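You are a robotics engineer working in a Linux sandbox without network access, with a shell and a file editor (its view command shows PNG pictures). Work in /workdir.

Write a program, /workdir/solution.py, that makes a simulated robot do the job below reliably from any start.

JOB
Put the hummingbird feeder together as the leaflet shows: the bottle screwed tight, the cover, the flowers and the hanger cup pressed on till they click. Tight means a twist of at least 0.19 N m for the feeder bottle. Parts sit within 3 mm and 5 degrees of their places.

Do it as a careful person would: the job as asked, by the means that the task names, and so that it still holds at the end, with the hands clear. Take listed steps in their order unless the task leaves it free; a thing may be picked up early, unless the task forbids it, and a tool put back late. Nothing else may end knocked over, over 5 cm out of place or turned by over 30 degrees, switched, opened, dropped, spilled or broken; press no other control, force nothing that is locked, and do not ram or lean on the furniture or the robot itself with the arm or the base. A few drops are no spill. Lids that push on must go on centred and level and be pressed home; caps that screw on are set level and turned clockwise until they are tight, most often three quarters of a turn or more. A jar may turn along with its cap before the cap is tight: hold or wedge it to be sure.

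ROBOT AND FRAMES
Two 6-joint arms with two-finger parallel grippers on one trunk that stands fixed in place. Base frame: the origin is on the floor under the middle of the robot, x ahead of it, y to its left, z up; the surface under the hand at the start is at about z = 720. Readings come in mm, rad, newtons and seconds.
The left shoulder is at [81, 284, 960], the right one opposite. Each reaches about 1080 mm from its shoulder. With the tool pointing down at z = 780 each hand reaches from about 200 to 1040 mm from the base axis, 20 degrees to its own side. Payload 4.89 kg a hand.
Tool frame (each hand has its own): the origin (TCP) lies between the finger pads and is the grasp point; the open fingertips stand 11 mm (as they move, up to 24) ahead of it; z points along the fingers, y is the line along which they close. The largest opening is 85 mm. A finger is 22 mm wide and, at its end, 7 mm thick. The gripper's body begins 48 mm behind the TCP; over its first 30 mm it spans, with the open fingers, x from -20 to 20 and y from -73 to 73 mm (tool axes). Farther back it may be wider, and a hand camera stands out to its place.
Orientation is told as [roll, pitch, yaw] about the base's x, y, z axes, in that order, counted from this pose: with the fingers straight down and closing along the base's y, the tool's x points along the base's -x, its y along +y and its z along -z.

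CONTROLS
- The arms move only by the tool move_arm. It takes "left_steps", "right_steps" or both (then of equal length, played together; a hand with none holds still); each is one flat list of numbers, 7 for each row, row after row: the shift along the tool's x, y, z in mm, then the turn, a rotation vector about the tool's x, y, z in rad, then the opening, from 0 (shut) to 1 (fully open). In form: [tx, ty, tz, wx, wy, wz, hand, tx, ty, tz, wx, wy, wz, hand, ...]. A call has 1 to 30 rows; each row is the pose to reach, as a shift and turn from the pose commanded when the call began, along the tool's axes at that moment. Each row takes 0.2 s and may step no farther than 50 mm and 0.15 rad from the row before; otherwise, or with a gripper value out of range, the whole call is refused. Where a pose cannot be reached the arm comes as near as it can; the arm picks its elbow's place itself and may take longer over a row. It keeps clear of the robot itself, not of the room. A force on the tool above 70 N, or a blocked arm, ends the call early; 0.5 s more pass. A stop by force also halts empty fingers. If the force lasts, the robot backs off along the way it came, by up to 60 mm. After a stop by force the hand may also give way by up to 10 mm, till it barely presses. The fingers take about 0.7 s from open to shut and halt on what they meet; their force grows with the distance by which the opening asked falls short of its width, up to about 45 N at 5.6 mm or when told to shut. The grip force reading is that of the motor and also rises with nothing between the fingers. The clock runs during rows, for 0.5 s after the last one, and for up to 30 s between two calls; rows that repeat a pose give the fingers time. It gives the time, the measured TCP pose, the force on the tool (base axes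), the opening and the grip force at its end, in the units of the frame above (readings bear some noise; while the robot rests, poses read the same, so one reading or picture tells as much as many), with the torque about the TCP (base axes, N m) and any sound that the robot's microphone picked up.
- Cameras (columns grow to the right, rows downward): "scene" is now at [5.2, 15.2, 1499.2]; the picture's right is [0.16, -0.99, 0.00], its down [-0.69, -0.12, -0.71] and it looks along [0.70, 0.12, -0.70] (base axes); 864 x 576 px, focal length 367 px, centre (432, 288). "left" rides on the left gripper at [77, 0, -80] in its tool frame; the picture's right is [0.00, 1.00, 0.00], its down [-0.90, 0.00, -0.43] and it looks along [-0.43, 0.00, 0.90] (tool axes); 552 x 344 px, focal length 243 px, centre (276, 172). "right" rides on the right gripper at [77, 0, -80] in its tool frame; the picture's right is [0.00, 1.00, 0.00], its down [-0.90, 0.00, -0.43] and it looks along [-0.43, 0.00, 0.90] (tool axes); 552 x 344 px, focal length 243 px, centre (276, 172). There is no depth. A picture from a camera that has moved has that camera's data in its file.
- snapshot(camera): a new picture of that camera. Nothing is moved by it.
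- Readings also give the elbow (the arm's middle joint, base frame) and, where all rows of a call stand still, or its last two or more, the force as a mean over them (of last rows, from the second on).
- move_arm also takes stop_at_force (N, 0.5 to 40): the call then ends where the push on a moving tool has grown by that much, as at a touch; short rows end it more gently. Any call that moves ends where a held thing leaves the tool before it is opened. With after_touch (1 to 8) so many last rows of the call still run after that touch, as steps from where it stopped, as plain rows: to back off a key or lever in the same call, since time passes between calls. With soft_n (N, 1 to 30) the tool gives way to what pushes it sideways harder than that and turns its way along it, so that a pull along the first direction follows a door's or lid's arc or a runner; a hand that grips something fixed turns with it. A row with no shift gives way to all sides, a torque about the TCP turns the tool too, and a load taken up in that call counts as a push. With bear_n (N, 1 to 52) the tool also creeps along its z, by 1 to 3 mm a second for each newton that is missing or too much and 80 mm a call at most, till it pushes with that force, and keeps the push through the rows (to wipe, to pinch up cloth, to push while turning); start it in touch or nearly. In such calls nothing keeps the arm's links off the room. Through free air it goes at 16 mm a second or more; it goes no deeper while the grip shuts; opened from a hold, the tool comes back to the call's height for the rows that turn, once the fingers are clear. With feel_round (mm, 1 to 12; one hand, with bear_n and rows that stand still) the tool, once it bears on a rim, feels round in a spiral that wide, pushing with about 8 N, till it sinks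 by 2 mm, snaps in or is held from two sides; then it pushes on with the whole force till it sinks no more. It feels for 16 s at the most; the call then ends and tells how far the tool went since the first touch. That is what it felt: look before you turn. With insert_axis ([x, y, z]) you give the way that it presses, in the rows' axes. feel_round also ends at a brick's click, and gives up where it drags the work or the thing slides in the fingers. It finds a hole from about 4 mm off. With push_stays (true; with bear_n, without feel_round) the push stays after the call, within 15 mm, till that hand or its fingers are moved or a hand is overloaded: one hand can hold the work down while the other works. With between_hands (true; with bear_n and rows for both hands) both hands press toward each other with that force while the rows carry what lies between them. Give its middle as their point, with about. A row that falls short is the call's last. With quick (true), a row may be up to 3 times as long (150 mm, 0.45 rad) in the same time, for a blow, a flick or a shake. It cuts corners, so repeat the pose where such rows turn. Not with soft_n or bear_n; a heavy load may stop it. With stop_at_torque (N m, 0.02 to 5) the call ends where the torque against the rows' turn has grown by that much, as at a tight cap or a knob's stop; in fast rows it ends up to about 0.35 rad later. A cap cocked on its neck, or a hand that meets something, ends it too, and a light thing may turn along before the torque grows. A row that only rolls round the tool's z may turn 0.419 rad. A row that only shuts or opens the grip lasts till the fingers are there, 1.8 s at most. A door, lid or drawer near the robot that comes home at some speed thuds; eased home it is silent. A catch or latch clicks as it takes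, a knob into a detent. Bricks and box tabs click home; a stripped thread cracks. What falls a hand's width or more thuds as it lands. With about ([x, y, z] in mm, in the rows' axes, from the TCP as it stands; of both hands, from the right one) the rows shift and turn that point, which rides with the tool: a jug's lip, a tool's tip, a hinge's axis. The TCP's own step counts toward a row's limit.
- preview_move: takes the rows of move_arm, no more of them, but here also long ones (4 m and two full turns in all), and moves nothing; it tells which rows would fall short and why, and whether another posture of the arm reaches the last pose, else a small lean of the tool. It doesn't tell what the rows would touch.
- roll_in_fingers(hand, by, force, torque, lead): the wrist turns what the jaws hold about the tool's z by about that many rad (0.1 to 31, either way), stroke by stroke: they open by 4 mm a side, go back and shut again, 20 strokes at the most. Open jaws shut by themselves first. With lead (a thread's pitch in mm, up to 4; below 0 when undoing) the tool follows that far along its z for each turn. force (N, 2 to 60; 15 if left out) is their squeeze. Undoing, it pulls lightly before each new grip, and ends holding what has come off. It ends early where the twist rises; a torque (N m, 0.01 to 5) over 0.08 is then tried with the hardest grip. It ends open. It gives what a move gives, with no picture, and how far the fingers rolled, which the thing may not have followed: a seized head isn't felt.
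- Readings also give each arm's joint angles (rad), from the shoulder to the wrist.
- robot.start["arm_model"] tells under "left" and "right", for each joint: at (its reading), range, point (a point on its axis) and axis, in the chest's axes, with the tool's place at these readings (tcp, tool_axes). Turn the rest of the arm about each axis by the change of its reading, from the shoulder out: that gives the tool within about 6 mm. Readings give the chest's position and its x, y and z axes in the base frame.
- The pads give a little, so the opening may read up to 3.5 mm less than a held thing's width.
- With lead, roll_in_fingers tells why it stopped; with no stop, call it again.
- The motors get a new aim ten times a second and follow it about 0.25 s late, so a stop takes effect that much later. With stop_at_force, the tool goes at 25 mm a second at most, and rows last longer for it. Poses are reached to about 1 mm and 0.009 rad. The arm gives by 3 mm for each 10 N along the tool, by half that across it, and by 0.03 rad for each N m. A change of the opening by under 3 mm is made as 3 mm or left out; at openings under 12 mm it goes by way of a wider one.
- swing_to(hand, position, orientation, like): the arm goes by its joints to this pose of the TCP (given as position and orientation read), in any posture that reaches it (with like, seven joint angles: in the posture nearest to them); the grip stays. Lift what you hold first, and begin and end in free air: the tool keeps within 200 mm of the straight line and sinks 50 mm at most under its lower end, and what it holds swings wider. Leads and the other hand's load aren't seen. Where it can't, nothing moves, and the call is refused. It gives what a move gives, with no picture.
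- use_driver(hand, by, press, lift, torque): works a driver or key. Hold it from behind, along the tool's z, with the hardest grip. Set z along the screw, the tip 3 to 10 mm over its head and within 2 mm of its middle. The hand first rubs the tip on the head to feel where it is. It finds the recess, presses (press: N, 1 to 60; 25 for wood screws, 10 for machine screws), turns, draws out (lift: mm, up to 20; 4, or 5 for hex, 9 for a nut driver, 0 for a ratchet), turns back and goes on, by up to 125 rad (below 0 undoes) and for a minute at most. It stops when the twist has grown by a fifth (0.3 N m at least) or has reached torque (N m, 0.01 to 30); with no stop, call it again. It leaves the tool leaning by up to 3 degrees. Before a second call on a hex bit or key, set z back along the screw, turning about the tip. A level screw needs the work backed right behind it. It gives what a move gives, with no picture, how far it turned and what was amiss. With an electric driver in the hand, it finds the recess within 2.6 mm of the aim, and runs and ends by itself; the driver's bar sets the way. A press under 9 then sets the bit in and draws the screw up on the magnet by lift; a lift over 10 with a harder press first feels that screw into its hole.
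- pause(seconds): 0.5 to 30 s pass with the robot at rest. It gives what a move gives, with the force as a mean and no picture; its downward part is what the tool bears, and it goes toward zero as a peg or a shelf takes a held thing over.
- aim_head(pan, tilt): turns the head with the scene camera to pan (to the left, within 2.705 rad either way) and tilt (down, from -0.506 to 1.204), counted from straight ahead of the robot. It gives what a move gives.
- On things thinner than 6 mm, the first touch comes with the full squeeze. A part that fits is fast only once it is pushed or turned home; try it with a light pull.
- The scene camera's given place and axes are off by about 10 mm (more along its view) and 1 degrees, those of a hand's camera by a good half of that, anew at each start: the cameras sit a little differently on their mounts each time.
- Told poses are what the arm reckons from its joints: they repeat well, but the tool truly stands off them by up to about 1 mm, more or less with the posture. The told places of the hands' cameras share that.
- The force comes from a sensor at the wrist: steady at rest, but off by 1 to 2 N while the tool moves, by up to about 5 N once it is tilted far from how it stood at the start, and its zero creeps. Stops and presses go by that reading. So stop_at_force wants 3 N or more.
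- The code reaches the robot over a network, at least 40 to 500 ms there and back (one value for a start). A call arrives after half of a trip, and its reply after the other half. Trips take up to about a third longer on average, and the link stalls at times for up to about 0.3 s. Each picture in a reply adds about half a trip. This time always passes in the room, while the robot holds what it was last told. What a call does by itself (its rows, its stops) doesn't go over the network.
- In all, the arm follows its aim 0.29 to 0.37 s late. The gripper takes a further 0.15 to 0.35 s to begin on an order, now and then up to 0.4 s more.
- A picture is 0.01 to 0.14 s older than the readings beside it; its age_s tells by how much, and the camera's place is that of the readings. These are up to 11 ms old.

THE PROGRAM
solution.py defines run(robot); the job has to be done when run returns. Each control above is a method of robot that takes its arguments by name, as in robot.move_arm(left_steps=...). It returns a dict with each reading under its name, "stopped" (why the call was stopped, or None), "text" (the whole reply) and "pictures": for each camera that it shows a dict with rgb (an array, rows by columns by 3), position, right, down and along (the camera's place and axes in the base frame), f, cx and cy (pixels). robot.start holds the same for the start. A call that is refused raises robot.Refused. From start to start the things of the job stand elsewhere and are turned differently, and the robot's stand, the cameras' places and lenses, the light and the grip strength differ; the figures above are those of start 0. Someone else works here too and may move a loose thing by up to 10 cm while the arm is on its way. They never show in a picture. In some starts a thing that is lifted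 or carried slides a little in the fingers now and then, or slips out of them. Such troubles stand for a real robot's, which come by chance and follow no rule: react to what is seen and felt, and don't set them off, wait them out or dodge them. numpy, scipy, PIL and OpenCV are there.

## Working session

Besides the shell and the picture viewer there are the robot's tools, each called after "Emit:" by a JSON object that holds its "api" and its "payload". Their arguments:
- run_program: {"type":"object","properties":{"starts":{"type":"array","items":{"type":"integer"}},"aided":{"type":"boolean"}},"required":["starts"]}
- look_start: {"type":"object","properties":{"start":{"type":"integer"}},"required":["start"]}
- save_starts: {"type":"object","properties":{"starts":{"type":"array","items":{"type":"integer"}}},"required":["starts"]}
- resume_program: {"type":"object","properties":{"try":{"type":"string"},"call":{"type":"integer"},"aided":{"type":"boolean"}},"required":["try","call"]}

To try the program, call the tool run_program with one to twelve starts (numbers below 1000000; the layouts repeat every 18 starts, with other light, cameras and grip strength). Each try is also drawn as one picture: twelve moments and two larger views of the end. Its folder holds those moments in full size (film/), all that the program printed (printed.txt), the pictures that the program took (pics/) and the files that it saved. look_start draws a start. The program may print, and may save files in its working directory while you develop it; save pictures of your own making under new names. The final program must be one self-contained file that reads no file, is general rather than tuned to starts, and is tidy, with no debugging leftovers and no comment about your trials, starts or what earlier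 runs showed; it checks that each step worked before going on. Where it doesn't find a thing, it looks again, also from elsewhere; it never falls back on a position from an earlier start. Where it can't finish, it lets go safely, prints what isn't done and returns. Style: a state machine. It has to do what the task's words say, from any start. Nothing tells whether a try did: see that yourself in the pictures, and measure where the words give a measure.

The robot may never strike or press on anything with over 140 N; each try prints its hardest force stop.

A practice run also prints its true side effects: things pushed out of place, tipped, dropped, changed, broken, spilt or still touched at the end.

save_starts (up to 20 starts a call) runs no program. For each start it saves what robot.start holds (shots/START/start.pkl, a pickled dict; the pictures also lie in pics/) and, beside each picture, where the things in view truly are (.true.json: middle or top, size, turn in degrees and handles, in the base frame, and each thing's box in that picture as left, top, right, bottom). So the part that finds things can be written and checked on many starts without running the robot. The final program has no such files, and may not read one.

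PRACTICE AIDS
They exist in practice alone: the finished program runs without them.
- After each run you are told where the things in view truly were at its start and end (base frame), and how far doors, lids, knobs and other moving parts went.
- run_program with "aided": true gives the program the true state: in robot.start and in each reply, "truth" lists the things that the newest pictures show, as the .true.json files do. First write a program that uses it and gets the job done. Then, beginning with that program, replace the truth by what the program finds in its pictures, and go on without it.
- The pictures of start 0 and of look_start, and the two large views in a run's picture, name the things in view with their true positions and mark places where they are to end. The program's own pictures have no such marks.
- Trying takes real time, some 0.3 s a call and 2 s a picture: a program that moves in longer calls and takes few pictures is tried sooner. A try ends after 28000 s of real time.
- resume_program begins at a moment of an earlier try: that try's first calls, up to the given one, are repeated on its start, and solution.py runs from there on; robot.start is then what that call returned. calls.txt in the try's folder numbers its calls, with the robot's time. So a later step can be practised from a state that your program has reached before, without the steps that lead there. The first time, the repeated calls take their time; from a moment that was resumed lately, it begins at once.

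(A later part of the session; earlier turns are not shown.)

View /tmp/blk.png

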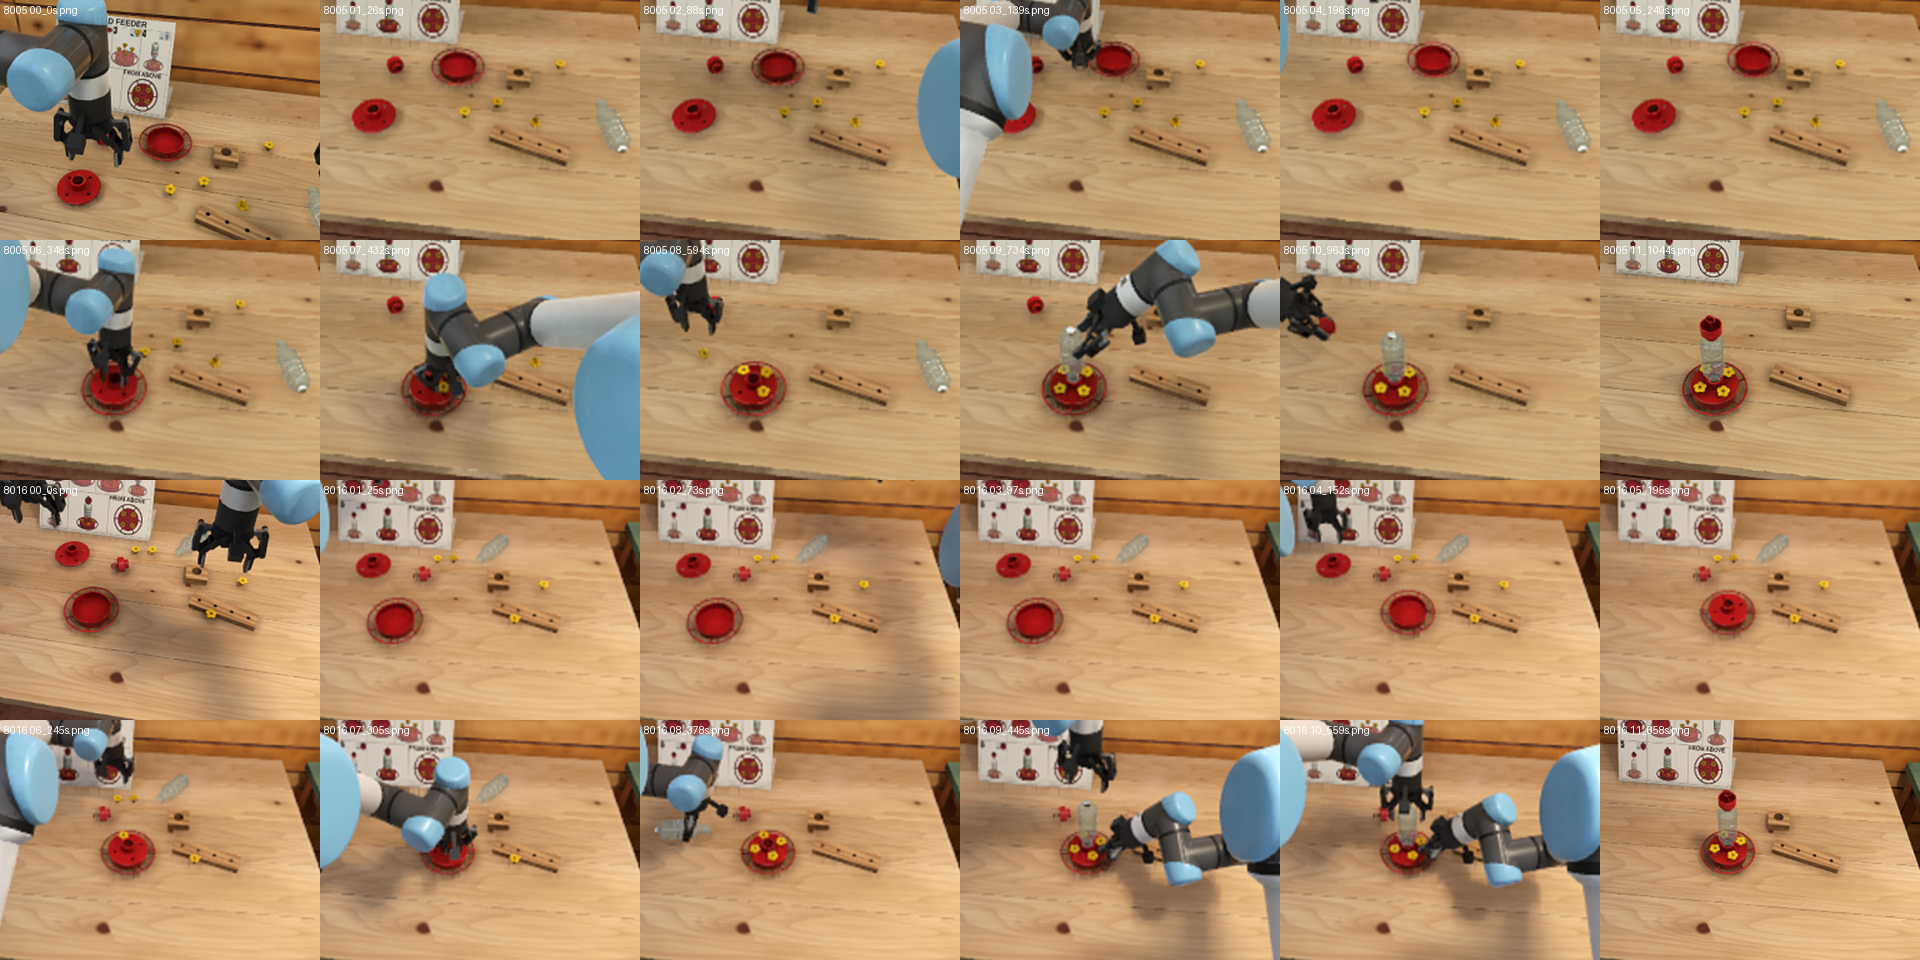

